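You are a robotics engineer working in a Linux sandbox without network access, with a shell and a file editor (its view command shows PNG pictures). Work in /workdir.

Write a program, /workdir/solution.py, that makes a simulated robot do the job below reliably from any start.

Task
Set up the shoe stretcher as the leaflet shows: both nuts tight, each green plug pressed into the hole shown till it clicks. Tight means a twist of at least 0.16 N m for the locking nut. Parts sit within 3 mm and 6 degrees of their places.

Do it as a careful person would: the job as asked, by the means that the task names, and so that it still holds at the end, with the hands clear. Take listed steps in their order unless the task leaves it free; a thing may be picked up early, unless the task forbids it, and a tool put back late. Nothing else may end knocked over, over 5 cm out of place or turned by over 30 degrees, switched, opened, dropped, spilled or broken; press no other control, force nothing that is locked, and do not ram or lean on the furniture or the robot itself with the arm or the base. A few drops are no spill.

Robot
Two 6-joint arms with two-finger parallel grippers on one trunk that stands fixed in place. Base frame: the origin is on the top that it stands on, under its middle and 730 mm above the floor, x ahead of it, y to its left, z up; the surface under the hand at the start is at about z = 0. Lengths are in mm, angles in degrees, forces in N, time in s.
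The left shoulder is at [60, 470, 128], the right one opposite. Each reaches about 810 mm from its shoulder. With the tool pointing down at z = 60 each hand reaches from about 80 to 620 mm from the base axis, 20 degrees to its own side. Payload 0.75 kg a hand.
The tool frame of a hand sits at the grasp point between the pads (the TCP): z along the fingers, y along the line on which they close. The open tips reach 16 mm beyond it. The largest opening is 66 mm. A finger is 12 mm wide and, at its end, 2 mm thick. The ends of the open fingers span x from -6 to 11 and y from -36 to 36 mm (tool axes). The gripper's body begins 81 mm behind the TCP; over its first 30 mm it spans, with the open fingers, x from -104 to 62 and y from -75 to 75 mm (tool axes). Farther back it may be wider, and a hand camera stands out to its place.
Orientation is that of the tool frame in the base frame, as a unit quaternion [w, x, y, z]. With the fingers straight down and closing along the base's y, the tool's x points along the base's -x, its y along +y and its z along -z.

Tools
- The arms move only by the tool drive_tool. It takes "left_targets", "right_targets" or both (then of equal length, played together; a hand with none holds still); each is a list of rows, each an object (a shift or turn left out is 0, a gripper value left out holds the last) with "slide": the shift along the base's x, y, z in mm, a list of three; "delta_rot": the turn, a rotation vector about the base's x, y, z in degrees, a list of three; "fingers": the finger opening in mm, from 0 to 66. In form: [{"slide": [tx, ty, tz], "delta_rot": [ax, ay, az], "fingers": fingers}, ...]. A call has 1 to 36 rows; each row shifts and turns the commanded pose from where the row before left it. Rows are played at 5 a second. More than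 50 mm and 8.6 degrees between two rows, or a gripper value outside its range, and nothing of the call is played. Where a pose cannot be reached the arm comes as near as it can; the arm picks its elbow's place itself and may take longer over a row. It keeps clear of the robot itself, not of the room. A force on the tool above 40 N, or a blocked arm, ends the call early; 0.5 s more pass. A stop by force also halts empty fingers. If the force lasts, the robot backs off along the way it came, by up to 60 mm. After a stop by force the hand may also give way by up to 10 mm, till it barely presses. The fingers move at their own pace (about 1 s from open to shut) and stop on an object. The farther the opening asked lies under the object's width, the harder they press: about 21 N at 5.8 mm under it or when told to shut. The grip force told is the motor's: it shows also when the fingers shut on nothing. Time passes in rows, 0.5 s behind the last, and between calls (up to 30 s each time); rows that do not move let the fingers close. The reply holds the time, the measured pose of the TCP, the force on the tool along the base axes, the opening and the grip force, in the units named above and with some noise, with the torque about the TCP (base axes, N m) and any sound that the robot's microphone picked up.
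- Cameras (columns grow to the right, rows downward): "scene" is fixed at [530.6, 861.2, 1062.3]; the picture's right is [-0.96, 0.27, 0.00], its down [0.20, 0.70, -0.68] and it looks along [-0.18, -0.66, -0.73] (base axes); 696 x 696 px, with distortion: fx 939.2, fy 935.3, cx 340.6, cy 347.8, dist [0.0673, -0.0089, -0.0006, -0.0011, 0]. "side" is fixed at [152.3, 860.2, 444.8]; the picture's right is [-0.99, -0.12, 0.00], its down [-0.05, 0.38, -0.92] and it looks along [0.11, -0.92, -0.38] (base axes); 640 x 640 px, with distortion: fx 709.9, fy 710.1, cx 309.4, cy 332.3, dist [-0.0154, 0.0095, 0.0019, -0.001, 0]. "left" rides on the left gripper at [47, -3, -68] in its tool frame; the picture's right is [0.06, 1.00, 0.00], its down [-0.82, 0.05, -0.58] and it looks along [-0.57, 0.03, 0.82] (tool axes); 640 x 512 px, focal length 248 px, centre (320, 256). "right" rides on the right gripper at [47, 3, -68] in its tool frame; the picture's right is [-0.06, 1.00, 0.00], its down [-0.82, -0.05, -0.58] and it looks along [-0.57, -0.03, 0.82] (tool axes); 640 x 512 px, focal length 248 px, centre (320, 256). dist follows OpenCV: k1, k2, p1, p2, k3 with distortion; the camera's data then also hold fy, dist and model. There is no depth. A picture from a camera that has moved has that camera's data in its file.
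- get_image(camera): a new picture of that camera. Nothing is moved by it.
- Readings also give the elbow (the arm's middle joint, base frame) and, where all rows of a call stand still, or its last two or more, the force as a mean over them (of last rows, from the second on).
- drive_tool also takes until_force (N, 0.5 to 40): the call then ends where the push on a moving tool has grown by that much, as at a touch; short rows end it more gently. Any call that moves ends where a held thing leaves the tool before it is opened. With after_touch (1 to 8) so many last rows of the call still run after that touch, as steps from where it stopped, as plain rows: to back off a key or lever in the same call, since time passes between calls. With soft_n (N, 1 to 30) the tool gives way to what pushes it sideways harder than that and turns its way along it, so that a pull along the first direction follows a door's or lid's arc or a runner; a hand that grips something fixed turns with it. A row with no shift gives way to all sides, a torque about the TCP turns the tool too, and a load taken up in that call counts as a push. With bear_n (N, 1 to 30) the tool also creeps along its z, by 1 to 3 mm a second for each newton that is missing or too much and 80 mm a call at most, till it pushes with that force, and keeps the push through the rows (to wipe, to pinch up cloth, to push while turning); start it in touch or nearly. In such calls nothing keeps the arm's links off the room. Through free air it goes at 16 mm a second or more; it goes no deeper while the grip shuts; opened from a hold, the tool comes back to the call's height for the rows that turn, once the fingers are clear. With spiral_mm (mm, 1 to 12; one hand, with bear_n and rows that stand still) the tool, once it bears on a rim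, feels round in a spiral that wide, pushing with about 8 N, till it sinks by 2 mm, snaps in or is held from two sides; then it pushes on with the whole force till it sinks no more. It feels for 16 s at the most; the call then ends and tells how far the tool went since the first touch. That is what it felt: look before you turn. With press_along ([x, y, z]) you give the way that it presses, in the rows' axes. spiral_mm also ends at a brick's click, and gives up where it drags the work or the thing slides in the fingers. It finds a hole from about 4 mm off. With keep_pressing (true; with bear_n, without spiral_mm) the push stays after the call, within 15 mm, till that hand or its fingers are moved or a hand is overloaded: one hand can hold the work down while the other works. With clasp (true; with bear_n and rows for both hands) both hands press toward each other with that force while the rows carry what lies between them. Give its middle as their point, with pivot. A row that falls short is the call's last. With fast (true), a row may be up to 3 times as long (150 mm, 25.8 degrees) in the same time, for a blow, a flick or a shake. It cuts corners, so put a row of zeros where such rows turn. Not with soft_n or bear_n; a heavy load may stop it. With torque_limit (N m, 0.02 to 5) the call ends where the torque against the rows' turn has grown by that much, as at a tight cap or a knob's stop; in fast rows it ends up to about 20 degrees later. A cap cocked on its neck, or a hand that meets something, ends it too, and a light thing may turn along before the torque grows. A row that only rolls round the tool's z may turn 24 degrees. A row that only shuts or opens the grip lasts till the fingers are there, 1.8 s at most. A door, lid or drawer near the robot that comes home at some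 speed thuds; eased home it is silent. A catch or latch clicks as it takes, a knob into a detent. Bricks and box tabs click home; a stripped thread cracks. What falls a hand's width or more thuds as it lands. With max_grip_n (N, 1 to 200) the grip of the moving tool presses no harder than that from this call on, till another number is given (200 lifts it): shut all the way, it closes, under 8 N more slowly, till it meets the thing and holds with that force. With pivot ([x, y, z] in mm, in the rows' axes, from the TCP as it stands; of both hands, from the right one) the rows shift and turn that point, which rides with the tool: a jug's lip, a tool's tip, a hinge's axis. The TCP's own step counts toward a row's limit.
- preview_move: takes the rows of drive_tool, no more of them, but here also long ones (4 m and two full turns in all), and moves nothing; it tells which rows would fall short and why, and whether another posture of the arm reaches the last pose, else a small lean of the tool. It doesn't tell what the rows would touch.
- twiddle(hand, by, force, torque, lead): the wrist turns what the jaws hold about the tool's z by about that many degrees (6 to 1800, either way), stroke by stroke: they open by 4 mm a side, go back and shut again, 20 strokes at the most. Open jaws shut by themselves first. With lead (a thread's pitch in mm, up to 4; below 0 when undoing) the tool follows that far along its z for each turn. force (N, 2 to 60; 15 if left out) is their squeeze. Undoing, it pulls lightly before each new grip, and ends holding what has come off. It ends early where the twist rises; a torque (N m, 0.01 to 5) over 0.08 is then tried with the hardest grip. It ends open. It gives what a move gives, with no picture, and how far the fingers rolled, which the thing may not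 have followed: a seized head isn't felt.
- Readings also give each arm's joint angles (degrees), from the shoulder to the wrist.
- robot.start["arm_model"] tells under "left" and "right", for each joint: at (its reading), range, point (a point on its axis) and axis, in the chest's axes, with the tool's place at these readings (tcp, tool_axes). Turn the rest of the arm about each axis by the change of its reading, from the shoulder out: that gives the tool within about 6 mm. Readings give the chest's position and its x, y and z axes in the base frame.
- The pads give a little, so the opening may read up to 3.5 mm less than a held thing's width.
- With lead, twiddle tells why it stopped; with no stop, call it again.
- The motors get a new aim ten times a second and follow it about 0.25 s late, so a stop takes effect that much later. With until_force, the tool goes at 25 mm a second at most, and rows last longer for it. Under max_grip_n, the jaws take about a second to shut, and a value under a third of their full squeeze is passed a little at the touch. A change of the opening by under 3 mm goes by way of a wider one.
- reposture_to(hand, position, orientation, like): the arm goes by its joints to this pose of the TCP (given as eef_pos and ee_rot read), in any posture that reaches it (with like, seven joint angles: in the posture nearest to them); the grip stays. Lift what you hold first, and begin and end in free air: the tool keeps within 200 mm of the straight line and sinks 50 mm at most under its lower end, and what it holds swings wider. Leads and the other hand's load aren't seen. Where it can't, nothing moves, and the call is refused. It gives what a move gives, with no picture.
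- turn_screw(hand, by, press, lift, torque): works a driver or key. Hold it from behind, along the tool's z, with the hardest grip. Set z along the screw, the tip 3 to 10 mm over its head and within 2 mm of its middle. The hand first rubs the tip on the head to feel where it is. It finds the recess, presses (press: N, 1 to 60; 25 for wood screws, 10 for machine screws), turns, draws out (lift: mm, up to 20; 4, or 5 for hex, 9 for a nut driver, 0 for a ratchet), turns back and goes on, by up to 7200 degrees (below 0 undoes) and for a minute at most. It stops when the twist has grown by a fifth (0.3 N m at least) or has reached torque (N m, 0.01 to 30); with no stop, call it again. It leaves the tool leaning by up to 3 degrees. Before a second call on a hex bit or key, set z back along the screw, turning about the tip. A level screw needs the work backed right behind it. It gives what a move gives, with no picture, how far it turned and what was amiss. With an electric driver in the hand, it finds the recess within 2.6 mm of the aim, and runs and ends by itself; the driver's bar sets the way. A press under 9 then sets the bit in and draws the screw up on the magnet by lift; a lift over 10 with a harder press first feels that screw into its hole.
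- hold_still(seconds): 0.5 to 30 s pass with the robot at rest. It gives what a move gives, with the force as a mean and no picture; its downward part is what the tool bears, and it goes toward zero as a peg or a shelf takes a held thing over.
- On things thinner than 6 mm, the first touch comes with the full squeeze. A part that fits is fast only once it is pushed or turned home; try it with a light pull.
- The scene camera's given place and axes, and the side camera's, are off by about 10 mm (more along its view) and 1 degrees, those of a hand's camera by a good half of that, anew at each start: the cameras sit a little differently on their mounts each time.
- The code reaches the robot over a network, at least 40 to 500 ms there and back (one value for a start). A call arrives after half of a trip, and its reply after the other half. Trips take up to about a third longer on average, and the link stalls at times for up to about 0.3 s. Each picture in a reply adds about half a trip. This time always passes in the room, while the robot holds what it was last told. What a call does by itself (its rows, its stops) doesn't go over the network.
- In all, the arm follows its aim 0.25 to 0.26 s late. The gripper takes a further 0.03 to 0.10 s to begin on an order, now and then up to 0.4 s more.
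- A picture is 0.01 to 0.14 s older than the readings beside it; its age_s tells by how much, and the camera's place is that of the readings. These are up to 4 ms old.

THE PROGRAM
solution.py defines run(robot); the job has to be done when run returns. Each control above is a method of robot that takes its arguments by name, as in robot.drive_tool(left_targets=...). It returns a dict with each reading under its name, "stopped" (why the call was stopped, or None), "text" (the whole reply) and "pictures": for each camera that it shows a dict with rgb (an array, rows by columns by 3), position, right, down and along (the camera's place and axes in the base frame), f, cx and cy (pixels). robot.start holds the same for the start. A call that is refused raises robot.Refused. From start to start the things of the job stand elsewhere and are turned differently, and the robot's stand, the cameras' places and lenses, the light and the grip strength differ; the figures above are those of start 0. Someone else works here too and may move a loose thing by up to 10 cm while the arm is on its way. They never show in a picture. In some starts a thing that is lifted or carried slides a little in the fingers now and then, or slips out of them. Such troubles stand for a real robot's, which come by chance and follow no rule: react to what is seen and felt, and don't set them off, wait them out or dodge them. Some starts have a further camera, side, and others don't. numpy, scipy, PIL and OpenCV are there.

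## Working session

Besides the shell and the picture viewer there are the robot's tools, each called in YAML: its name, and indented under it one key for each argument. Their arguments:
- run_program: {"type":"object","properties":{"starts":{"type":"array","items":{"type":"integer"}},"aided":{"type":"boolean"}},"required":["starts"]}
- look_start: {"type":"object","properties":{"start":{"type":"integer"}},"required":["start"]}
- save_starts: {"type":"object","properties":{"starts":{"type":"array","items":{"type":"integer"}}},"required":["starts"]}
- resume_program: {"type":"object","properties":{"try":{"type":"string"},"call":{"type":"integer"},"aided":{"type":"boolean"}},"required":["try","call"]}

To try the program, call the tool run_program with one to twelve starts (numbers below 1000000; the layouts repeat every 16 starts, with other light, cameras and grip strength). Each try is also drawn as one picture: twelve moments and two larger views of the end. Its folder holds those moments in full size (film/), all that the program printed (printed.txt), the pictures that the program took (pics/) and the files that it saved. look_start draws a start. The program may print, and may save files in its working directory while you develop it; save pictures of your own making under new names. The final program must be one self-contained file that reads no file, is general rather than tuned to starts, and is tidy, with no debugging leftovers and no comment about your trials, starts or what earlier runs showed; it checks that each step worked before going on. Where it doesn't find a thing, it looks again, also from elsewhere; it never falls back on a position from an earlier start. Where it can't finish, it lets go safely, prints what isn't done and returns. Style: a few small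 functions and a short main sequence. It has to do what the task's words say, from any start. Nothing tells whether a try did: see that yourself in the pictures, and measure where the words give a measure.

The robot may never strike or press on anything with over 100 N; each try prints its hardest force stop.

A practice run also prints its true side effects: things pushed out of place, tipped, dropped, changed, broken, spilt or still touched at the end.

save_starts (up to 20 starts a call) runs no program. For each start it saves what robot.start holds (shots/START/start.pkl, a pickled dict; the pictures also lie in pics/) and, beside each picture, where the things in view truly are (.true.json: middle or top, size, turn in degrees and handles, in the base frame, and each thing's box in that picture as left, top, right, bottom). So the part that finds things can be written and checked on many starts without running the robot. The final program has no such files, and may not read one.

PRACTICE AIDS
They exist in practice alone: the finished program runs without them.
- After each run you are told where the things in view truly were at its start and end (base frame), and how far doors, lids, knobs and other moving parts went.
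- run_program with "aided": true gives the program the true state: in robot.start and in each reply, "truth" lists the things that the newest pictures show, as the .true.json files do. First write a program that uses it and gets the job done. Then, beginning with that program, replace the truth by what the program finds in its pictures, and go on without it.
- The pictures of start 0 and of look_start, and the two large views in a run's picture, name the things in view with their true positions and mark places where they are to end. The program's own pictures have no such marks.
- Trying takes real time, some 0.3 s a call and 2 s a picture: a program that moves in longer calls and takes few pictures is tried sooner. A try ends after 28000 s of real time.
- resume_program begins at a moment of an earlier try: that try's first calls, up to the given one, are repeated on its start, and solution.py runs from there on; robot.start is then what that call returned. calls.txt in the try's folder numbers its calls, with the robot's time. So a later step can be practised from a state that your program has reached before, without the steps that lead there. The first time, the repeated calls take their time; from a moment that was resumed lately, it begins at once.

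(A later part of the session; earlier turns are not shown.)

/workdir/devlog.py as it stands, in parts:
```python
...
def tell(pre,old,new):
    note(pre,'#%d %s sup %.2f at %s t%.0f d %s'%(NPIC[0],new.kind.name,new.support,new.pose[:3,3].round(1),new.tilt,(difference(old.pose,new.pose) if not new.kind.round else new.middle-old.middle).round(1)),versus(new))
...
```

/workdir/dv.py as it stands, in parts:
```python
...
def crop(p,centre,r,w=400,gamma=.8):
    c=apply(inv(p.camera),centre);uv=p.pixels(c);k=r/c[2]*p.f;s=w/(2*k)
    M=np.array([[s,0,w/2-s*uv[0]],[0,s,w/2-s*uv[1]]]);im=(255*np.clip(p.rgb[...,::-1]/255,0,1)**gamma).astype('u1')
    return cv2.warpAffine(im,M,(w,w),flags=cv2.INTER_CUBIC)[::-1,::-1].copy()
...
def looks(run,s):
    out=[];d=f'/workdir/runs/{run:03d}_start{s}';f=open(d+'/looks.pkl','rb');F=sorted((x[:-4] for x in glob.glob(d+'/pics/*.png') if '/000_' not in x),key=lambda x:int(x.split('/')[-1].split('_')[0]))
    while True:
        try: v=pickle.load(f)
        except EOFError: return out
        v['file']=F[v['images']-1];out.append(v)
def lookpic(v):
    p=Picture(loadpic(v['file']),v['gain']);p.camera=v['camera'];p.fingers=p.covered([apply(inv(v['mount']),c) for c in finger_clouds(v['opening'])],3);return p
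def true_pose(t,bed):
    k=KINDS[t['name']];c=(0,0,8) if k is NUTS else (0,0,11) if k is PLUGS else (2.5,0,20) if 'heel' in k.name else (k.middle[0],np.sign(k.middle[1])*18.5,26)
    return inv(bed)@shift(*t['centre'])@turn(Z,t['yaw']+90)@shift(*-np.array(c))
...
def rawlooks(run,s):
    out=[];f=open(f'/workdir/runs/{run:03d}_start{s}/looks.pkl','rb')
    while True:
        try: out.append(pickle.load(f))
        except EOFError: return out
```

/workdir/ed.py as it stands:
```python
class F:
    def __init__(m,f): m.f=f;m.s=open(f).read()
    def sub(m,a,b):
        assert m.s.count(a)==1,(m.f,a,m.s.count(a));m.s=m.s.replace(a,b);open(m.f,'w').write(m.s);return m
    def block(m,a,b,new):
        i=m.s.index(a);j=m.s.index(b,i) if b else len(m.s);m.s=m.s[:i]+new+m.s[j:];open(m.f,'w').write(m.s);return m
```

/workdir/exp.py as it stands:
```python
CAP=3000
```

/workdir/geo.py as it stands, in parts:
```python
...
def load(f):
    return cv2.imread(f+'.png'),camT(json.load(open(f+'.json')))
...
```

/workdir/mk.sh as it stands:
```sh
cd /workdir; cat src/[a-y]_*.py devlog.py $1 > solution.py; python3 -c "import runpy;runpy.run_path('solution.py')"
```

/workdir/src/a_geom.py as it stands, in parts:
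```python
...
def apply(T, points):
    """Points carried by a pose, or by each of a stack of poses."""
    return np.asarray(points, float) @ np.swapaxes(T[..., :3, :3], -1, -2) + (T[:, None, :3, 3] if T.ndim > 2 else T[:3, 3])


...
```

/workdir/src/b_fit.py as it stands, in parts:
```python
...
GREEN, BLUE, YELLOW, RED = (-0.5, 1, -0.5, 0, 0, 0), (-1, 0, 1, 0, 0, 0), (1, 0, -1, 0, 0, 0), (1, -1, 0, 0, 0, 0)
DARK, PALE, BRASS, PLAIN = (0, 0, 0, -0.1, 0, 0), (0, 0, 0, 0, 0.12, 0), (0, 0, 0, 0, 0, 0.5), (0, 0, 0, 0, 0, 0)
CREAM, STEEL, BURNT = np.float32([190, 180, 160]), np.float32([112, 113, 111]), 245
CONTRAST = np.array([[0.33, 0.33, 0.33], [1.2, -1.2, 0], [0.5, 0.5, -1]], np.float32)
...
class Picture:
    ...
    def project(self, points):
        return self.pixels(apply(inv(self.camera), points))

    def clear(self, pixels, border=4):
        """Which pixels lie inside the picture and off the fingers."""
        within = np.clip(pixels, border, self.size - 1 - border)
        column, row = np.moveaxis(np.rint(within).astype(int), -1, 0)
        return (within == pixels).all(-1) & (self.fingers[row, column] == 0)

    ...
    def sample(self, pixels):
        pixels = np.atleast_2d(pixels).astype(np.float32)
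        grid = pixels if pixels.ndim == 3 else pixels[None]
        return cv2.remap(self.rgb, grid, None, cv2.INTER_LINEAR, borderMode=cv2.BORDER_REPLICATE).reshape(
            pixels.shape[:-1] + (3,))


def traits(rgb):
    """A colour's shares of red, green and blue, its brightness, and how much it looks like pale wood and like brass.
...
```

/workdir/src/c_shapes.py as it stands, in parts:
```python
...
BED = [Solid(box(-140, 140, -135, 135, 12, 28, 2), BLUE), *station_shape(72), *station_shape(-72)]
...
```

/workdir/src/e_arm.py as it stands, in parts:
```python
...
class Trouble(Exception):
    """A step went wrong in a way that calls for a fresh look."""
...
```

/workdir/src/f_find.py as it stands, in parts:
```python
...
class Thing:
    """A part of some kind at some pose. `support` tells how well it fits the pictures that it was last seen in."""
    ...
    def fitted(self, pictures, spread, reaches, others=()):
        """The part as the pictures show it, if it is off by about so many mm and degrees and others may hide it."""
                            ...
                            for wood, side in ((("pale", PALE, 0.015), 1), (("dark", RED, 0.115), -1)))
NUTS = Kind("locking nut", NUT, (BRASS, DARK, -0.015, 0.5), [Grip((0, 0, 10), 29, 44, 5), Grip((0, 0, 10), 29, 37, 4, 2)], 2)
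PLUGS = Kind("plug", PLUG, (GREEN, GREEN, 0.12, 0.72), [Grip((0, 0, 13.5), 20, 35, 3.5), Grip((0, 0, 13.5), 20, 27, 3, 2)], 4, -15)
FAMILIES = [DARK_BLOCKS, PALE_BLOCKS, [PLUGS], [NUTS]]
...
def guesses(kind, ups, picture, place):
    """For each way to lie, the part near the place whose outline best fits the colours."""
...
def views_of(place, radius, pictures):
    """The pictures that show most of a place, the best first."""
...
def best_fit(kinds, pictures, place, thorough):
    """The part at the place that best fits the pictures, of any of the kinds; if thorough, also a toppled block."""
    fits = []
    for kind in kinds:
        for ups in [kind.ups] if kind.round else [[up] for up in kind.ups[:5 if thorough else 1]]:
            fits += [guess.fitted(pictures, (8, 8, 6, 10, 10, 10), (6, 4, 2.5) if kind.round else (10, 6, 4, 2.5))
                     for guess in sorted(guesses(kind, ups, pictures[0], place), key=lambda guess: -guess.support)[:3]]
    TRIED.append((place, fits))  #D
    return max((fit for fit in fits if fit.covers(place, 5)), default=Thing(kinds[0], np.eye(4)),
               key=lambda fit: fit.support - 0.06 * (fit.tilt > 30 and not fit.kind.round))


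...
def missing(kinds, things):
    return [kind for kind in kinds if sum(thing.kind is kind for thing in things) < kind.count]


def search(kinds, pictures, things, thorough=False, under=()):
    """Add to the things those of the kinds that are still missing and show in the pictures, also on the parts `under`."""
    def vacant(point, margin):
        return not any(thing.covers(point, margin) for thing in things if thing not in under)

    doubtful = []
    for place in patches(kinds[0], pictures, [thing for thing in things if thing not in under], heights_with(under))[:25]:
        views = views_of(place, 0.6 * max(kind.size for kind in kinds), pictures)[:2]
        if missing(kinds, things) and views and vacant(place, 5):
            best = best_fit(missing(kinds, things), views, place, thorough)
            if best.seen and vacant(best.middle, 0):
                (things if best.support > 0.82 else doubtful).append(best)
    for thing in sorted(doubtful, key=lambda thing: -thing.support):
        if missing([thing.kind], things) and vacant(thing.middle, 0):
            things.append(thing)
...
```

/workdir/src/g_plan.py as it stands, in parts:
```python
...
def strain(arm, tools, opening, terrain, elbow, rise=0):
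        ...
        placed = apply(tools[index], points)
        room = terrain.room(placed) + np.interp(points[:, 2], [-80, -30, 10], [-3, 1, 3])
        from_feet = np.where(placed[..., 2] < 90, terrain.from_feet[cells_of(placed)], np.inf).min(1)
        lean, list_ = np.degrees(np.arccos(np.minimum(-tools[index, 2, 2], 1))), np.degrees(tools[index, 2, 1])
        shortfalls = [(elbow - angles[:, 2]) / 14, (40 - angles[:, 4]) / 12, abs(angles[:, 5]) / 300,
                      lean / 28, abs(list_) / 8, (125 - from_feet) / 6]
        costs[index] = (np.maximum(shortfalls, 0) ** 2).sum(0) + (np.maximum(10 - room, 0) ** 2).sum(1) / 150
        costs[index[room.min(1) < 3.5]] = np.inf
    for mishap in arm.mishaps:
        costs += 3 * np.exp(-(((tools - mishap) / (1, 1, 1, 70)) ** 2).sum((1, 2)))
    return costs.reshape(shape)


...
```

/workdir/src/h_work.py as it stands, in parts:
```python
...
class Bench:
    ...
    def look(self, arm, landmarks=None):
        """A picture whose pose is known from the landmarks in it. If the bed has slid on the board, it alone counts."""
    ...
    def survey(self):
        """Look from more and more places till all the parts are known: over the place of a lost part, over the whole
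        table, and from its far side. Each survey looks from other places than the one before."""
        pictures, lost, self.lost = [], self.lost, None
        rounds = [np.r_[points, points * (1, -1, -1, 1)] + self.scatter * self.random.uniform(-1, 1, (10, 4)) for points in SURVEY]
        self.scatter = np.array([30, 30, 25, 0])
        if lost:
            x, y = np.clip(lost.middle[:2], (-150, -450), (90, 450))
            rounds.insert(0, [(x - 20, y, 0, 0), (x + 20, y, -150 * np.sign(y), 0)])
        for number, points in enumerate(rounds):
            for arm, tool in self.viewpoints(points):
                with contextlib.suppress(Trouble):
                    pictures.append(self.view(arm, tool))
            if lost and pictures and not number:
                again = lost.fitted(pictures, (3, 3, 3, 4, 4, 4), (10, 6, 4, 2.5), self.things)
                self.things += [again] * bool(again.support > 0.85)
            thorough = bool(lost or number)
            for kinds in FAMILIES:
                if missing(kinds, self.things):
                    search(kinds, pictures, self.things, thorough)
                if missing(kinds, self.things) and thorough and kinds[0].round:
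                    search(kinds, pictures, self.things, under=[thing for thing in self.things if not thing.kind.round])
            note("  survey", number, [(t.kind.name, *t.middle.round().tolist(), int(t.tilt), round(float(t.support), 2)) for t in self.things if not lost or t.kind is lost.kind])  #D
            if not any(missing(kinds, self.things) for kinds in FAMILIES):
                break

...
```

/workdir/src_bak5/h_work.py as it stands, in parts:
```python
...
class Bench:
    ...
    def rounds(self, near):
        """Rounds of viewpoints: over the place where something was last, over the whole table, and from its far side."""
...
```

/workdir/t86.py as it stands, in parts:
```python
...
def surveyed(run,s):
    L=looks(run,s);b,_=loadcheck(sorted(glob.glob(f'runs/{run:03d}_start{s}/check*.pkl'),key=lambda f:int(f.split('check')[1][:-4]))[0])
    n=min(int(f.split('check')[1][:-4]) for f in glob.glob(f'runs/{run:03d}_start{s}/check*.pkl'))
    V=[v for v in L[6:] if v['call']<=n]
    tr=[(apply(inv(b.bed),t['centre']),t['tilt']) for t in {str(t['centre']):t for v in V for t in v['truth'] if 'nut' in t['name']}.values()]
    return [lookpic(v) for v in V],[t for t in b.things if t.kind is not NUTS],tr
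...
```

View /workdir/tmp/a.png

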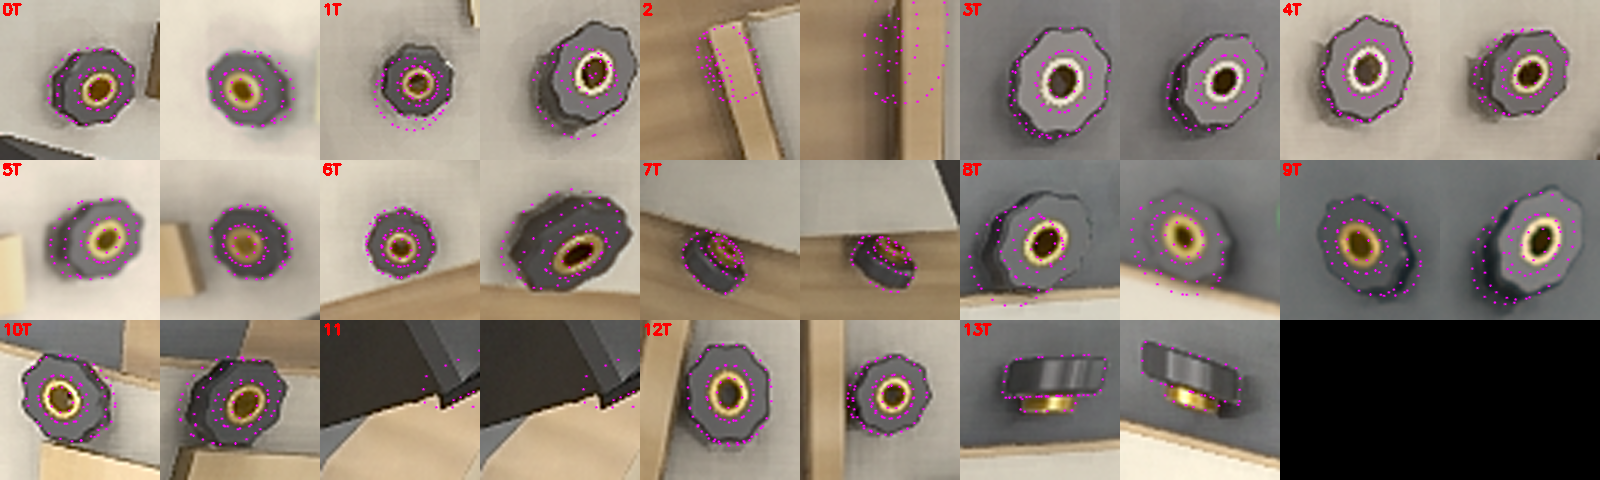

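```bash
cd /workdir && cp -r src src_bak10 && cat > /tmp/e4.py <<'EOF'
from ed import F
F('src/f_find.py').sub('''        for ups in [kind.ups] if kind.round else [[up] for up in kind.ups[:5 if thorough else 1]]:
            fits += [guess.fitted(pictures, (8, 8, 6, 10, 10, 10), (6, 4, 2.5) if kind.round else (10, 6, 4, 2.5))
                     for guess in sorted(guesses(kind, ups, pictures[0], place), key=lambda guess: -guess.support)[:3]]
''','''        for up in kind.ups[:5 if thorough or kind.round else 1]:
            likely = sorted(guesses(kind, [up], pictures[0], place), key=lambda guess: -guess.support)[:2 if kind.round else 3]
            fits += [guess.fitted(pictures, (8, 8, 6, 10, 10, 10), (6, 4, 2.5) if kind.round else (10, 6, 4, 2.5)) for guess in likely]
''')
EOF
PYTHONPATH=. python3 /tmp/e4.py; time python3 t86.py; cat > t87.py <<'EOF'
# colour margins of true nuts in all pictures
from dv import *
R=[];ims=[]
for s in (100,251,200,96,210,236):
    for v in looks(35,s)[6:]:
        N=[t for t in v['truth'] if 'nut' in t['name'] and t['tilt']<3]
        if not N: continue
        p=lookpic(v)
        for t in N:
            t=Thing(NUTS,true_pose(t,v['bed']))
            if not views_of(t.middle*[1,1,1],17,[p]) or np.linalg.norm(t.middle-p.camera[:3,3])>380: continue
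            px=p.project(apply(t.pose,t.kind.middle+0.7*(t.kind.body.points-t.kind.middle)));c=p.sample(px)[p.clear(px)]
            if len(c)>30:
                T=traits(c);R.append([np.percentile(T@w,60) for w in (DARK,(-1,0,1,-.1,0,0),(-1,0,1,0,0,0),(-1,0,1,-.05,0,0))]);ims.append(crop(p,t.middle,25,150,1))
R=np.array(R);print(len(R));print(np.percentile(R,[0,.5,1,2,5,50,95],axis=0).T*100)
cv2.imwrite('tmp/a.png',np.vstack([np.hstack([ims[i] for i in R[:,k].argsort()[:10]]) for k in range(4)]))
EOF
python3 t87.py
```

```text
100 [(array([-102.,  193.,   20.]), 0), (array([ -79., -347.,   20.]), 0)]
    0 TRUE  0 [-102.  193.   22.] 0.87 t3 2 [0.04 0.04] 72.0
    1 TRUE  1 [ -79. -347.   23.] 0.92 t3 2 [0.05 0.04] 62.0
    2 false 8 [-139. -418.   17.] 0.57 t57 2 [0.21 0.36] 123.0
251 [(array([-195.,  102.,    8.]), 0), (array([ -17., -321.,   20.]), 0)]
    3 TRUE  0 [-195.  102.   10.] 0.91 t2 2 [0.05 0.04] 110.0
    4 TRUE  1 [ -17. -321.   22.] 0.91 t1 2 [0.06 0.04] 102.0
200 [(array([131., 300.,  20.]), 0), (array([-116., -191.,   20.]), 0)]
    5 TRUE  0 [-116. -191.   22.] 0.82 t3 2 [0.05 0.05] 64.0
    6 TRUE  1 [131. 300.  22.] 0.83 t1 2 [0.06 0.07] 56.0
96 [(array([-170.,  197.,    8.]), 0), (array([ 166., -359.,   14.]), 90)]
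    7 TRUE  0 [ 167. -360.   15.] 0.89 t90 2 [0.06 0.08] 39.0
    8 TRUE  1 [-170.  197.   10.] 0.76 t3 2 [0.02 0.03] 84.0
210 [(array([-142.,  229.,   20.]), 0), (array([-208., -187.,    8.]), 0)]
    9 TRUE  0 [-208. -188.    9.] 0.87 t3 2 [-0.02  0.01] 61.0
    10 TRUE  1 [-142.  229.   22.] 0.89 t1 2 [0.01 0.02] 69.0
    11 false 3 [-121.  232.   21.] 0.45 t178 2 [0.16 0.31] 123.0
    12 false 5 [-316.  611.   16.] 0.65 t96 1 [0.02 0.06] 26.0
    13 false 6 [ 69. 418.  23.] 0.46 t127 2 [0.21 0.34] 123.0
236 [(array([-173.,  184.,   14.]), 90), (array([  -9., -388.,   20.]), 0)]
    14 TRUE  0 [  -9. -388.   23.] 0.90 t1 2 [0.02 0.02] 73.0
    15 TRUE  1 [-176.  184.   13.] 0.91 t89 2 [0.02 0.03] 56.0
474
[[-0.99 -0.23  0.81  1.52  2.6   6.28 10.36]
 [-3.68 -2.94 -1.37 -0.7   0.29  4.19  8.98]
 [-4.64 -4.28 -4.21 -4.13 -3.89 -1.84  1.  ]
 [-3.47 -2.88 -2.49 -2.26 -1.57  1.06  4.44]]
real	0m13.537s
user	0m13.416s
sys	0m0.100s
```

View /workdir/tmp/a.png

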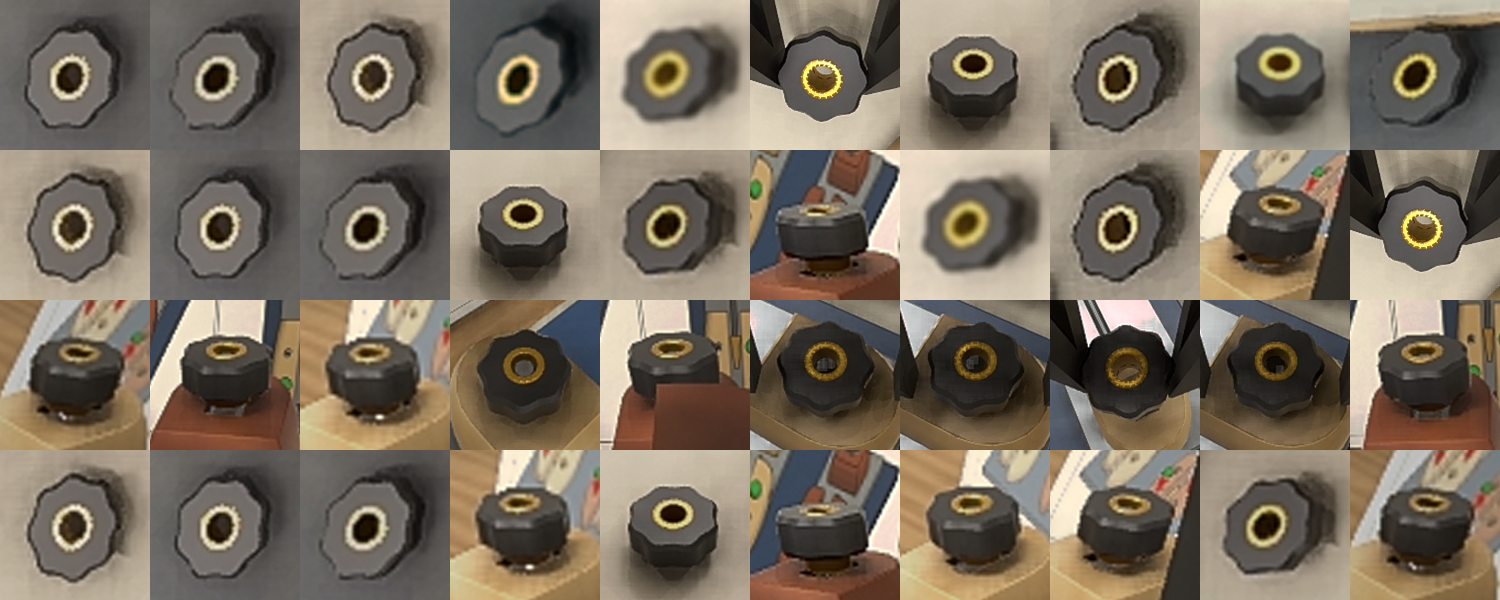

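```bash
cd /workdir && cat > /tmp/e5.py <<'EOF'
from ed import F
F('src/b_fit.py').sub('''DARK, PALE, BRASS, PLAIN = (0, 0, 0, -0.1, 0, 0), (0, 0, 0, 0, 0.12, 0), (0, 0, 0, 0, 0, 0.5), (0, 0, 0, 0, 0, 0)
''','''DARK, GREY, PLAIN = (0, 0, 0, -0.1, 0, 0), (-1, 0, 1, -0.05, 0, 0), (0, 0, 0, 0, 0, 0)
PALE, BRASS = (0, 0, 0, 0, 0.12, 0), (0, 0, 0, 0, 0, 0.5)
''')
F('src/f_find.py').sub('(BRASS, DARK, -0.015, 0.5)','(BRASS, GREY, -0.06, 0.5)').sub('''def search(kinds, pictures, things, thorough=False, under=()):
    """Add to the things those of the kinds that are still missing and show in the pictures, also on the parts `under`."""
''','''def search(kinds, pictures, things, caution, thorough=False, under=()):
    """Add to the things those of the kinds that are still missing and show in the pictures, also on the parts `under`.
    A doubtful find counts if it has so much more support than it needs."""
''').sub('''        if missing([thing.kind], things) and vacant(thing.middle, 0):''','''        if missing([thing.kind], things) and vacant(thing.middle, 0) and thing.support > thing.kind.needed + caution:''')
F('src/h_work.py').sub('''            thorough = bool(lost or number)
''','''            caution, thorough = 0.17 * (points is not rounds[-1]), bool(lost or number)
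''').sub('search(kinds, pictures, self.things, thorough)','search(kinds, pictures, self.things, caution, thorough)').sub('search(kinds, pictures, self.things, under=','search(kinds, pictures, self.things, caution, under=')
F('src/g_plan.py').sub('''    for mishap in arm.mishaps:
        costs += 3 * np.exp''','''    for count, mishap in enumerate(arm.mishaps, 1):
        costs += 3 * count * np.exp''')
EOF
PYTHONPATH=. python3 /tmp/e5.py; python3 - <<'EOF'
import sys;sys.path.insert(0,'/workdir')
from dv import *
for v in rawlooks(35,96)[28:35]: print(v['n'],v['angles'],v['tool'][:3,3],v['tool'][:3,2],v['call'])
EOF
sed -n 76,110p runs/035_start96/log.txt | cut -c1-170
```

```text
29 [   0.03   29.74   75.91    0.3    73.9  -118.98] [ 199.56 -414.63   77.42] [ 0.01  0.01 -1.  ] 162
30 [ -0.1   52.14  43.13  13.27 110.79  29.77] [ 195.12 -373.52   62.73] [-0.44  0.22 -0.87] 166
31 [  0.55  52.24  49.69  13.04 106.48  27.45] [ 182.73 -367.71   31.48] [-0.48  0.22 -0.85] 168
32 [  31.26   -5.73  166.58 -139.57   44.35  166.46] [  -9.1  -351.6    48.99] [ 0.86 -0.   -0.51] 181
33 [  32.15   -0.66  167.31 -142.63   49.73  171.84] [ -10.5  -349.77   39.29] [ 0.87  0.   -0.49] 183
34 [  44.25   -8.27  173.05 -128.33   51.28  165.49] [ -47.07 -350.8    48.62] [ 0.88  0.   -0.48] 258
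35 [ 26.28   2.98 114.25  -8.87  69.3  131.5 ] [   9.47 -300.44   90.24] [-0.03 -0.17 -0.98] 261
    #33 held sup 0.93 d [-0.3 -0.1  0.4  0.2  0.  -0.3] off [ 0.3  0.1  8.7 -0.5  0.3  0.3] | true [-2.4 -0.2  0.3] t3 y68
      lower [ 0.3  0.1  8.8 -0.5  0.3  0.3] F 3.1
      lower [ 0.   0.   7.2 -0.4  0.3  0.1] F 4.2
      lower [-1.7 -0.1  5.4 -0.8  0.8  0.1] F 3.8
      lower [0.2 0.3 7.8 0.1 0.1 0.1] F -3.2
      lower [ 0.2 -0.6  6.3 -0.1  0.1 -0.1] F -0.3
      lower [-0.5 -1.   4.5  0.1  0.2 -0.3] F 2.8
      lower [ 0.9  1.   6.4  0.2 -0.2  0.4] F 1.2
      lower [-1.3 -1.3  2.3 -0.4  0.3 -0.2] F 3.7
      lower [-1.4  0.7  1.7 -0.8  0.6  0.7] F 2.8
      lower [-1.   0.9  1.8 -1.   0.2  0.9] F -0.8
      lower [ 0.1 -0.5  4.1 -0.9 -0.5  0.5] F 1.4
      lower [-0.7 -1.5  2.7 -1.4 -0.2  0.4] F 1.7
      lower [ 0.9  1.8  4.2 -1.5 -1.   1.5] F 3.7
      lower [-0.6 -0.6  1.8 -1.6 -0.3  1. ] F 1.8
      lower [-0.6 -1.4  1.  -2.  -0.4  1. ] F 2.4
      lower [ 0.5  1.3  2.2 -2.3 -0.9  2.1] F 2.6
      lower [-0.7 -2.   0.7 -2.3 -0.5  0.8] F -1.6
      lower [-0.1 -0.4  0.9 -2.4 -0.5  1.7] F -4.9
      lower [-0.1 -1.3  0.7 -2.6 -0.6  1.5] F 2.5
      lower [-0.2 -0.8  0.6 -2.5 -0.6  1.6] F 9.6
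      lower [ 0.1 -0.2  0.7 -2.6 -0.9  1.9] F 11.3
      lower [ 0.2 -0.2  0.6 -2.  -0.7  1.2] F 13.3
      lowered 0.6 open 26.6 grip 33.3 F [-2.9 -1.  13.3]
    peck (0, 0) gap 0.6 open 26.6 grip 33.4 F [ 1.1 -0.1  2. ]
      look#34 right sup 0.83 n 173 [ 0.2 -0.1 -0.  -0.2  0.  -0.1] moving 0.40
    #34 locking nut sup 0.80 at [   0.8 -350.2   11.5] t3 d [ 1.3 -0.1 -0.6] | true [-2.2  0.1  0.6] t0 y69
CHECK call 258 cpu 21
      look#37 right sup 0.86 n 400 [ 0.1  0.6 -0.4  0.  -0.1  0.2] moving 0.44
      sunk 0.84 0.80 [-0.  -0.4  0.2]
    #37 locking nut sup 0.84 at [  -0.6 -350.2   11.7] t0 d [-1.9 -0.1  0.3] | true [-0.4  0.2  0.3] t0 y69
  move t332 locking nut right [ 0.4  0.4  0.  -0.   0. ] [  -1. -350.   22.] -> [ 95. -72.  87.] tilt 0
    #38 locking nut sup 0.72 at [  -0.3 -350.7   11.9] t0 d [ 0.3 -0.6  0.2] | true [-0.7  0.7  0.1] t0 y69
      look#39 right sup 1.05 n 79 [-0.  -0.1  0.1  0.  -0.  -0. ] moving 0.33
    #39 locking nut sup 0.69 at [  -0.5 -350.9   11.9] t0 d [-0.2 -0.1  0. ] | true [-0.5  0.9  0.1] t0 y69
```

```bash
cd /workdir && for s in 100 251 96 200 210 236; do grep -B14 "  turned" runs/035_start$s/log.txt | grep -E "final|turned" | awk '{ if ($1=="turned") print "|",$2; else printf "%s/%s ", $5,$7}'; done; grep -h onstud runs/035_start*/log.txt | awk '{print $6}' | sort -n | head -5
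```

```text
0.4/0.05 0.3/0.06 0.3/0.11 -0.1/0.03 0.3/0.03 0.1/0.06 0.5/0.06 0.3/0.07 0.3/0.07 0.2/0.10 0.3/0.06 0.2/0.06 2.2/0.33 2.7/0.42 | 2216
-0.1/0.05 0.0/0.05 0.1/0.06 -0.1/0.04 0.1/0.07 0.2/0.01 0.1/0.10 -0.0/0.08 -0.1/0.05 0.2/0.05 1.2/0.22 1.5/0.30 2.0/0.39 2.4/0.43 | 2209
0.1/0.05 0.7/0.06 0.4/0.07 0.5/0.06 0.3/0.07 0.6/0.07 0.4/0.03 0.5/0.02 0.2/0.07 0.3/0.02 0.9/0.11 2.0/0.38 2.6/0.39 2.8/0.47 | 2202
1.3/0.16 1.4/0.12 1.1/0.14 1.3/0.09 1.1/0.07 1.1/0.13 1.3/0.11 1.0/0.07 0.9/0.08 0.8/0.07 1.7/0.26 2.5/0.37 2.9/0.38 3.4/0.42 | 2174
0.5/0.07 0.4/0.05 -0.0/0.03 -0.2/0.08 0.1/0.06 0.1/0.06 0.4/0.07 0.3/0.10 0.1/0.07 0.0/0.06 0.1/0.08 1.1/0.18 2.1/0.40 3.1/0.52 | 2160
0.7/0.15 0.9/0.13 0.8/0.10 0.8/0.10 0.9/0.14 0.7/0.13 0.5/0.09 0.5/0.10 0.5/0.13 1.1/0.18 2.1/0.30 2.5/0.32 2.7/0.43 | 2174
0.6/0.05 0.5/0.02 0.6/0.03 0.5/0.05 0.6/0.07 0.3/0.06 0.3/0.07 0.7/0.04 0.6/0.01 0.5/0.04 0.7/0.03 1.5/0.22 2.4/0.33 3.1/0.42 | 2263
1.1/0.18 1.2/0.16 1.2/0.26 1.4/0.23 1.3/0.24 1.7/0.28 1.9/0.23 1.9/0.29 1.8/0.31 2.2/0.34 2.1/0.32 2.2/0.33 2.2/0.31 2.4/0.43 | 2275
-0.0/0.04 1.6/0.32 1.4/0.29 1.5/0.29 1.5/0.33 1.6/0.29 1.7/0.34 1.5/0.34 1.6/0.27 1.8/0.34 1.4/0.37 1.6/0.35 1.8/0.30 2.4/0.44 | 2237
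1.0/0.10 0.8/0.02 0.8/-0.02 0.7/0.03 1.0/0.03 0.9/0.06 0.7/0.03 0.9/0.01 1.4/0.08 1.8/0.22 2.2/0.27 2.5/0.25 2.8/0.34 3.2/0.41 | 2204
1.0/0.04 1.0/0.04 1.1/0.07 1.2/0.06 1.1/0.05 1.2/0.08 1.1/0.06 1.1/-0.00 1.4/0.03 0.8/0.03 1.3/0.03 1.0/0.05 3.2/0.37 4.2/0.49 | 2202
1.1/0.11 0.7/0.05 0.6/0.09 0.9/0.09 0.6/0.08 0.5/0.07 0.7/0.09 0.7/0.08 0.8/0.06 1.7/0.24 1.9/0.29 2.4/0.33 2.8/0.37 3.0/0.44 | 2194
0.60
0.61
0.61
0.62
0.62
```

```bash
cd /workdir && python3 - <<'EOF'
import glob,re,numpy as np
out=[]
for f in sorted(glob.glob('runs/0[23]*/log.txt')):
    seq=[]
    for l in open(f):
        if ' final ' in l:
            m=re.search(r'twist (\S+).*grip (\S+)',l)
            if m: seq.append((float(m[1]),float(m[2])))
        if '  turned' in l and seq:
            t=np.array(seq);out.append((f[5:18],len(t),(t[:,0]>.2).sum(),np.median(t[:,0][t[:,0]<.2]) if (t[:,0]<.2).any() else np.nan,t[-1,0],t[-1,1],l.split()[-1]));seq=[]
print(len(out))
A=np.array([o[1:6] for o in out],float);print(np.nanpercentile(A,[0,5,50,95,100],axis=0).T)
for o in sorted(out,key=lambda o:-o[2])[:8]: print(o)
print(sorted(int(o[-1]) for o in out))
EOF
python3 -c "
import pickle,re
for s in list(range(16))+[96,100,200,210]:
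    t=pickle.load(open(f'/workdir/shots/{s}/start.pkl','rb'));print(s,[k for k in t if k not in('pictures',)][-6:] if s==0 else '',re.findall(r'about \d+ N',t['text']),end=';')"
```

```text
121
[[1.40e+01 1.70e+01 3.50e+01 1.38e+02 4.91e+02]
 [1.00e+00 1.00e+00 4.00e+00 1.50e+01 1.90e+01]
 [3.00e-02 4.00e-02 6.00e-02 1.10e-01 1.25e-01]
 [3.00e-01 3.40e-01 4.30e-01 5.10e-01 5.50e-01]
 [2.08e+01 2.20e+01 3.28e+01 3.34e+01 3.37e+01]]
('028_start99/l', 30, np.int64(19), np.float64(0.11499999999999999), np.float64(0.47), np.float64(32.9), '2164')
('027_start88/l', 138, np.int64(18), np.float64(0.08), np.float64(0.51), np.float64(32.9), '2494')
('026_start73/l', 60, np.int64(16), np.float64(0.05), np.float64(0.42), np.float64(33.1), '2258')
('023_start53/l', 60, np.int64(15), np.float64(0.05), np.float64(0.42), np.float64(33.1), '2262')
('023_start53/l', 72, np.int64(15), np.float64(0.09), np.float64(0.43), np.float64(32.9), '2295')
('027_start89/l', 57, np.int64(15), np.float64(0.06), np.float64(0.42), np.float64(33.4), '2251')
('027_start95/l', 82, np.int64(15), np.float64(0.05), np.float64(0.43), np.float64(33.2), '2331')
('024_start53/l', 46, np.int64(14), np.float64(0.04), np.float64(0.45), np.float64(33.1), '2226')
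[2153, 2154, 2155, 2156, 2158, 2160, 2160, 2161, 2162, 2164, 2167, 2167, 2171, 2171, 2173, 2173, 2174, 2174, 2174, 2175, 2175, 2175, 2177, 2178, 2180, 2180, 2182, 2183, 2184, 2185, 2186, 2188, 2190, 2190, 2190, 2191, 2192, 2194, 2194, 2195, 2196, 2198, 2199, 2200, 2201, 2201, 2201, 2202, 2202, 2204, 2204, 2205, 2206, 2206, 2209, 2209, 2212, 2213, 2214, 2214, 2215, 2216, 2217, 2218, 2218, 2218, 2218, 2218, 2219, 2219, 2222, 2223, 2224, 2225, 2226, 2229, 2233, 2235, 2237, 2237, 2238, 2247, 2249, 2249, 2251, 2252, 2253, 2258, 2260, 2262, 2262, 2263, 2263, 2263, 2264, 2270, 2272, 2274, 2275, 2276, 2279, 2281, 2290, 2295, 2305, 2331, 2400, 2477, 2480, 2484, 2487, 2494, 2494, 2502, 2510, 2516, 2542, 2590, 2819, 2849, 3553]
0 ['right_grasp_force', 'right_joint angles', 'right_elbow', 'chest position', 'chest axes', 'arm_model'] [];1  [];2  [];3  [];4  [];5  [];6  [];7  [];8  [];9  [];10  [];11  [];12  [];13  [];14  [];15  [];96  [];100  [];200  [];210  [];
```

```bash
cd /workdir && python3 - <<'EOF'
import glob,re,numpy as np
out=[]
for f in sorted(glob.glob('runs/0[23]*/log.txt')):
    seq=[]
    for l in open(f):
        if ' final ' in l:
            m=re.search(r'lag (\S+) twist (\S+).*grip (\S+)',l)
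            if m: seq.append((float(m[2]),float(m[3]),float(m[1])))
        if '  turned' in l and seq:
            t=np.array(seq);b=t[t[:,0]<.2];out.append((round(t[-1,0]-np.median(b[:,0]),2),f[5:18],t[-1,1],np.median(b[:,0]).round(2),t[-7:,0],(t[-7:,2]-np.median(b[:,2])).round(1)));seq=[]
for o in sorted(out,key=lambda o:o[0])[:14]: print(*o)
print(sorted({(o[1],round(o[2])) for o in out if o[2]<31}))
EOF
```

```text
0.25 021_start48/l 22.4 0.05 [0.18 0.19 0.2  0.2  0.28 0.29 0.3 ] [0.9 0.8 1.2 1.2 1.2 1.3 1.6]
0.25 023_start58/l 22.1 0.08 [0.13 0.08 0.09 0.1  0.18 0.28 0.33] [ 0.  -0.3  0.  -0.1  0.9  1.1  1.5]
0.25 028_start109/ 25.1 0.09 [0.1  0.09 0.12 0.09 0.25 0.28 0.34] [-0.1  0.1  0.   0.   1.2  1.3  1.8]
0.26 023_start63/l 21.5 0.04 [0.04 0.04 0.07 0.09 0.04 0.15 0.31] [-0.3 -0.2  0.  -0.3  0.1  1.   1.4]
0.26 028_start97/l 24.3 0.05 [0.04 0.03 0.06 0.2  0.24 0.25 0.31] [ 0.2  0.2 -0.1  0.8  1.   1.5  1.5]
0.26 028_start97/l 24.4 0.06 [0.16 0.24 0.24 0.28 0.26 0.29 0.32] [1.1 1.2 1.3 1.7 1.3 1.6 1.5]
0.27 024_start61/l 27.1 0.08 [0.07 0.07 0.05 0.08 0.26 0.23 0.35] [ 0.  -0.2 -0.1 -0.2  1.   1.1  1.2]
0.28 023_start62/l 27.1 0.09 [0.04 0.1  0.05 0.09 0.07 0.33 0.37] [-0.3  0.   0.  -0.2  0.2  1.4  2. ]
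0.29 021_start48/l 21.9 0.07 [0.04 0.02 0.04 0.09 0.24 0.29 0.36] [-0.2  0.  -0.2 -0.1  1.1  1.5  1.3]
0.29 021_start51/l 32.5 0.12 [0.37 0.36 0.35 0.39 0.39 0.32 0.41] [1.4 1.3 1.5 1.8 1.7 1.6 1.7]
0.29 028_start103/ 28.2 0.08 [0.29 0.25 0.3  0.33 0.3  0.35 0.37] [0.9 0.9 1.3 1.3 1.4 1.3 1.5]
0.29 028_start121/ 20.8 0.06 [0.03 0.03 0.06 0.04 0.07 0.27 0.35] [ 0.   0.3  0.1  0.  -0.2  1.3  1.7]
0.3 023_start58/l 22.0 0.05 [0.03 0.07 0.05 0.02 0.05 0.18 0.35] [-0.1  0.2 -0.1  0.   0.   0.9  1.8]
0.3 026_start81/l 26.8 0.08 [0.23 0.29 0.31 0.32 0.33 0.31 0.38] [1.5 1.4 1.4 1.7 1.7 1.7 1.7]
[('021_start48/l', 22), ('023_start57/l', 29), ('023_start58/l', 22), ('023_start62/l', 27), ('023_start63/l', 22), ('024_start57/l', 29), ('024_start61/l', 27), ('024_start71/l', 27), ('026_start72/l', 29), ('026_start76/l', 22), ('026_start78/l', 29), ('026_start81/l', 26), ('026_start81/l', 27), ('026_start82/l', 30), ('026_start83/l', 31), ('027_start86/l', 27), ('027_start91/l', 27), ('028_start103/', 28), ('028_start109/', 25), ('028_start121/', 21), ('028_start97/l', 24)]
```

```bash
cd /workdir && cat > /tmp/e6.py <<'EOF'
from ed import F
f=F('src/h_work.py')
f.block('        picture = bench.look(arm, BED)\n        tell("    onstud"','    raise Trouble("the locking nut does not come tight")','        bench.look(arm, BED)\n')
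EOF
PYTHONPATH=. python3 /tmp/e6.py; sh mk.sh exp.py; cat mock.py | head -30; python3 - <<'EOF'
import sys;sys.path.insert(0,'/workdir')
from t86 import *
for s in (100,251,200,96,210,236):
    P,th,tr=surveyed(35,s);F=[]
    for k in FAMILIES: search(k,P,F,0.17)
    print(s,len(F),[(t.kind.name[:4],round(float(t.support),2),int(t.tilt)) for t in F])
EOF
```

```text
"""kinematic stub: catches crashes and row limits"""
import pickle,runpy,sys,os,json,glob,numpy as np
g=runpy.run_path('/workdir/solution.py');globals().update({k:v for k,v in g.items() if not k.startswith('__')})
s=int(sys.argv[1])
class R:
    start=pickle.load(open(f'/workdir/shots/{s%16}/start.pkl','rb'))
    class Refused(Exception): pass
    def __init__(m):
        seen={}
        for f in sorted(glob.glob(f'/workdir/shots/{s%16}/pics/*.true.json')):
            d=json.load(open(f))
            for t in (d if isinstance(d,list) else d['things']): seen[str(t['centre'])]=t
        m.start['truth']=list(seen.values());m.T={};m.t=0;m.o={'left':66,'right':66};m.M={};m.n=0;m.q={}
        for h in m.o:
            q=m.start[h+'_ee_rot'];m.T[h]=pose(Rotation.from_quat([*q[1:],q[0]]).as_matrix(),m.start[h+'_eef_pos']);m.M[h]=inv(m.T[h])@camera_pose(m.start['pictures'][h])
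            c=Chain(1 if h=='left' else -1);q=c.angles(m.T[h]);m.T[h]=c.tool(q-droop(q));m.q[h]=q
    def now(m,h):
        c=Chain(1 if h=='left' else -1);q=c.angles(m.T[h]);q=q+droop(q);m.q[h]=np.clip(m.q[h],q-FRICTION*1.1,q+FRICTION*1.1);return c.tool(m.q[h])
    def reply(m):
        r=dict(m.start,stopped=None,text='',time_s=m.t)
        for h in m.T:
            T=m.now(h);q=Rotation.from_matrix(T[:3,:3]).as_quat();r[h+'_eef_pos']=T[:3,3];r[h+'_ee_rot']=[q[3],*q[:3]];r[h+'_opening']=m.o[h]
        return r
    def drive_tool(m,**k):
        for h in m.T:
            rows=k.get(h+'_targets',[]);assert len(rows)<=36
            for r in rows:
                assert np.linalg.norm(r['slide'])<50 and np.linalg.norm(r['delta_rot'])<8.6,r
                m.T[h]=moved(m.T[h],np.r_[r['slide'],r['delta_rot']]);m.o[h]=r.get('fingers',m.o[h]);m.t+=.2;m.now(h)
        m.t+=.7;return m.reply()
100 12 [('dark', 0.92, 1), ('shor', 1.01, 0), ('long', 1.03, 0), ('pale', 0.89, 0), ('shor', 1.01, 1), ('long', 0.96, 1), ('plug', 1.05, 1), ('plug', 1.04, 4), ('plug', 1.05, 1), ('plug', 1.04, 2), ('lock', 0.87, 3), ('lock', 0.92, 2)]
251 12 [('dark', 0.93, 0), ('shor', 1.02, 0), ('long', 1.01, 0), ('pale', 0.9, 0), ('long', 0.98, 0), ('shor', 1.0, 1), ('plug', 0.95, 5), ('plug', 1.05, 0), ('plug', 1.03, 1), ('plug', 1.04, 2), ('lock', 0.91, 2), ('lock', 0.91, 1)]
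200 12 [('dark', 0.91, 1), ('shor', 0.97, 0), ('long', 0.97, 0), ('long', 0.99, 0), ('pale', 0.95, 1), ('shor', 0.91, 0), ('plug', 1.04, 6), ('plug', 1.03, 4), ('plug', 1.01, 6), ('plug', 1.03, 3), ('lock', 0.82, 2), ('lock', 0.83, 1)]
96 12 [('dark', 0.93, 1), ('long', 1.0, 5), ('shor', 1.05, 1), ('long', 0.98, 0), ('shor', 0.95, 0), ('pale', 0.8, 0), ('plug', 1.02, 1), ('plug', 1.04, 3), ('plug', 1.04, 1), ('plug', 1.01, 1), ('lock', 0.89, 90), ('lock', 0.76, 2)]
210 12 [('dark', 0.93, 0), ('shor', 1.02, 0), ('long', 0.98, 0), ('pale', 0.98, 1), ('shor', 1.0, 0), ('long', 1.01, 0), ('plug', 1.04, 5), ('plug', 1.05, 1), ('plug', 1.03, 0), ('plug', 1.03, 4), ('lock', 0.87, 2), ('lock', 0.89, 1)]
236 12 [('dark', 0.94, 0), ('long', 1.02, 0), ('shor', 0.95, 0), ('pale', 0.95, 1), ('long', 1.0, 0), ('shor', 1.04, 0), ('plug', 1.04, 0), ('plug', 1.05, 1), ('plug', 1.01, 3), ('plug', 1.04, 1), ('lock', 0.9, 0), ('lock', 0.91, 89)]
```

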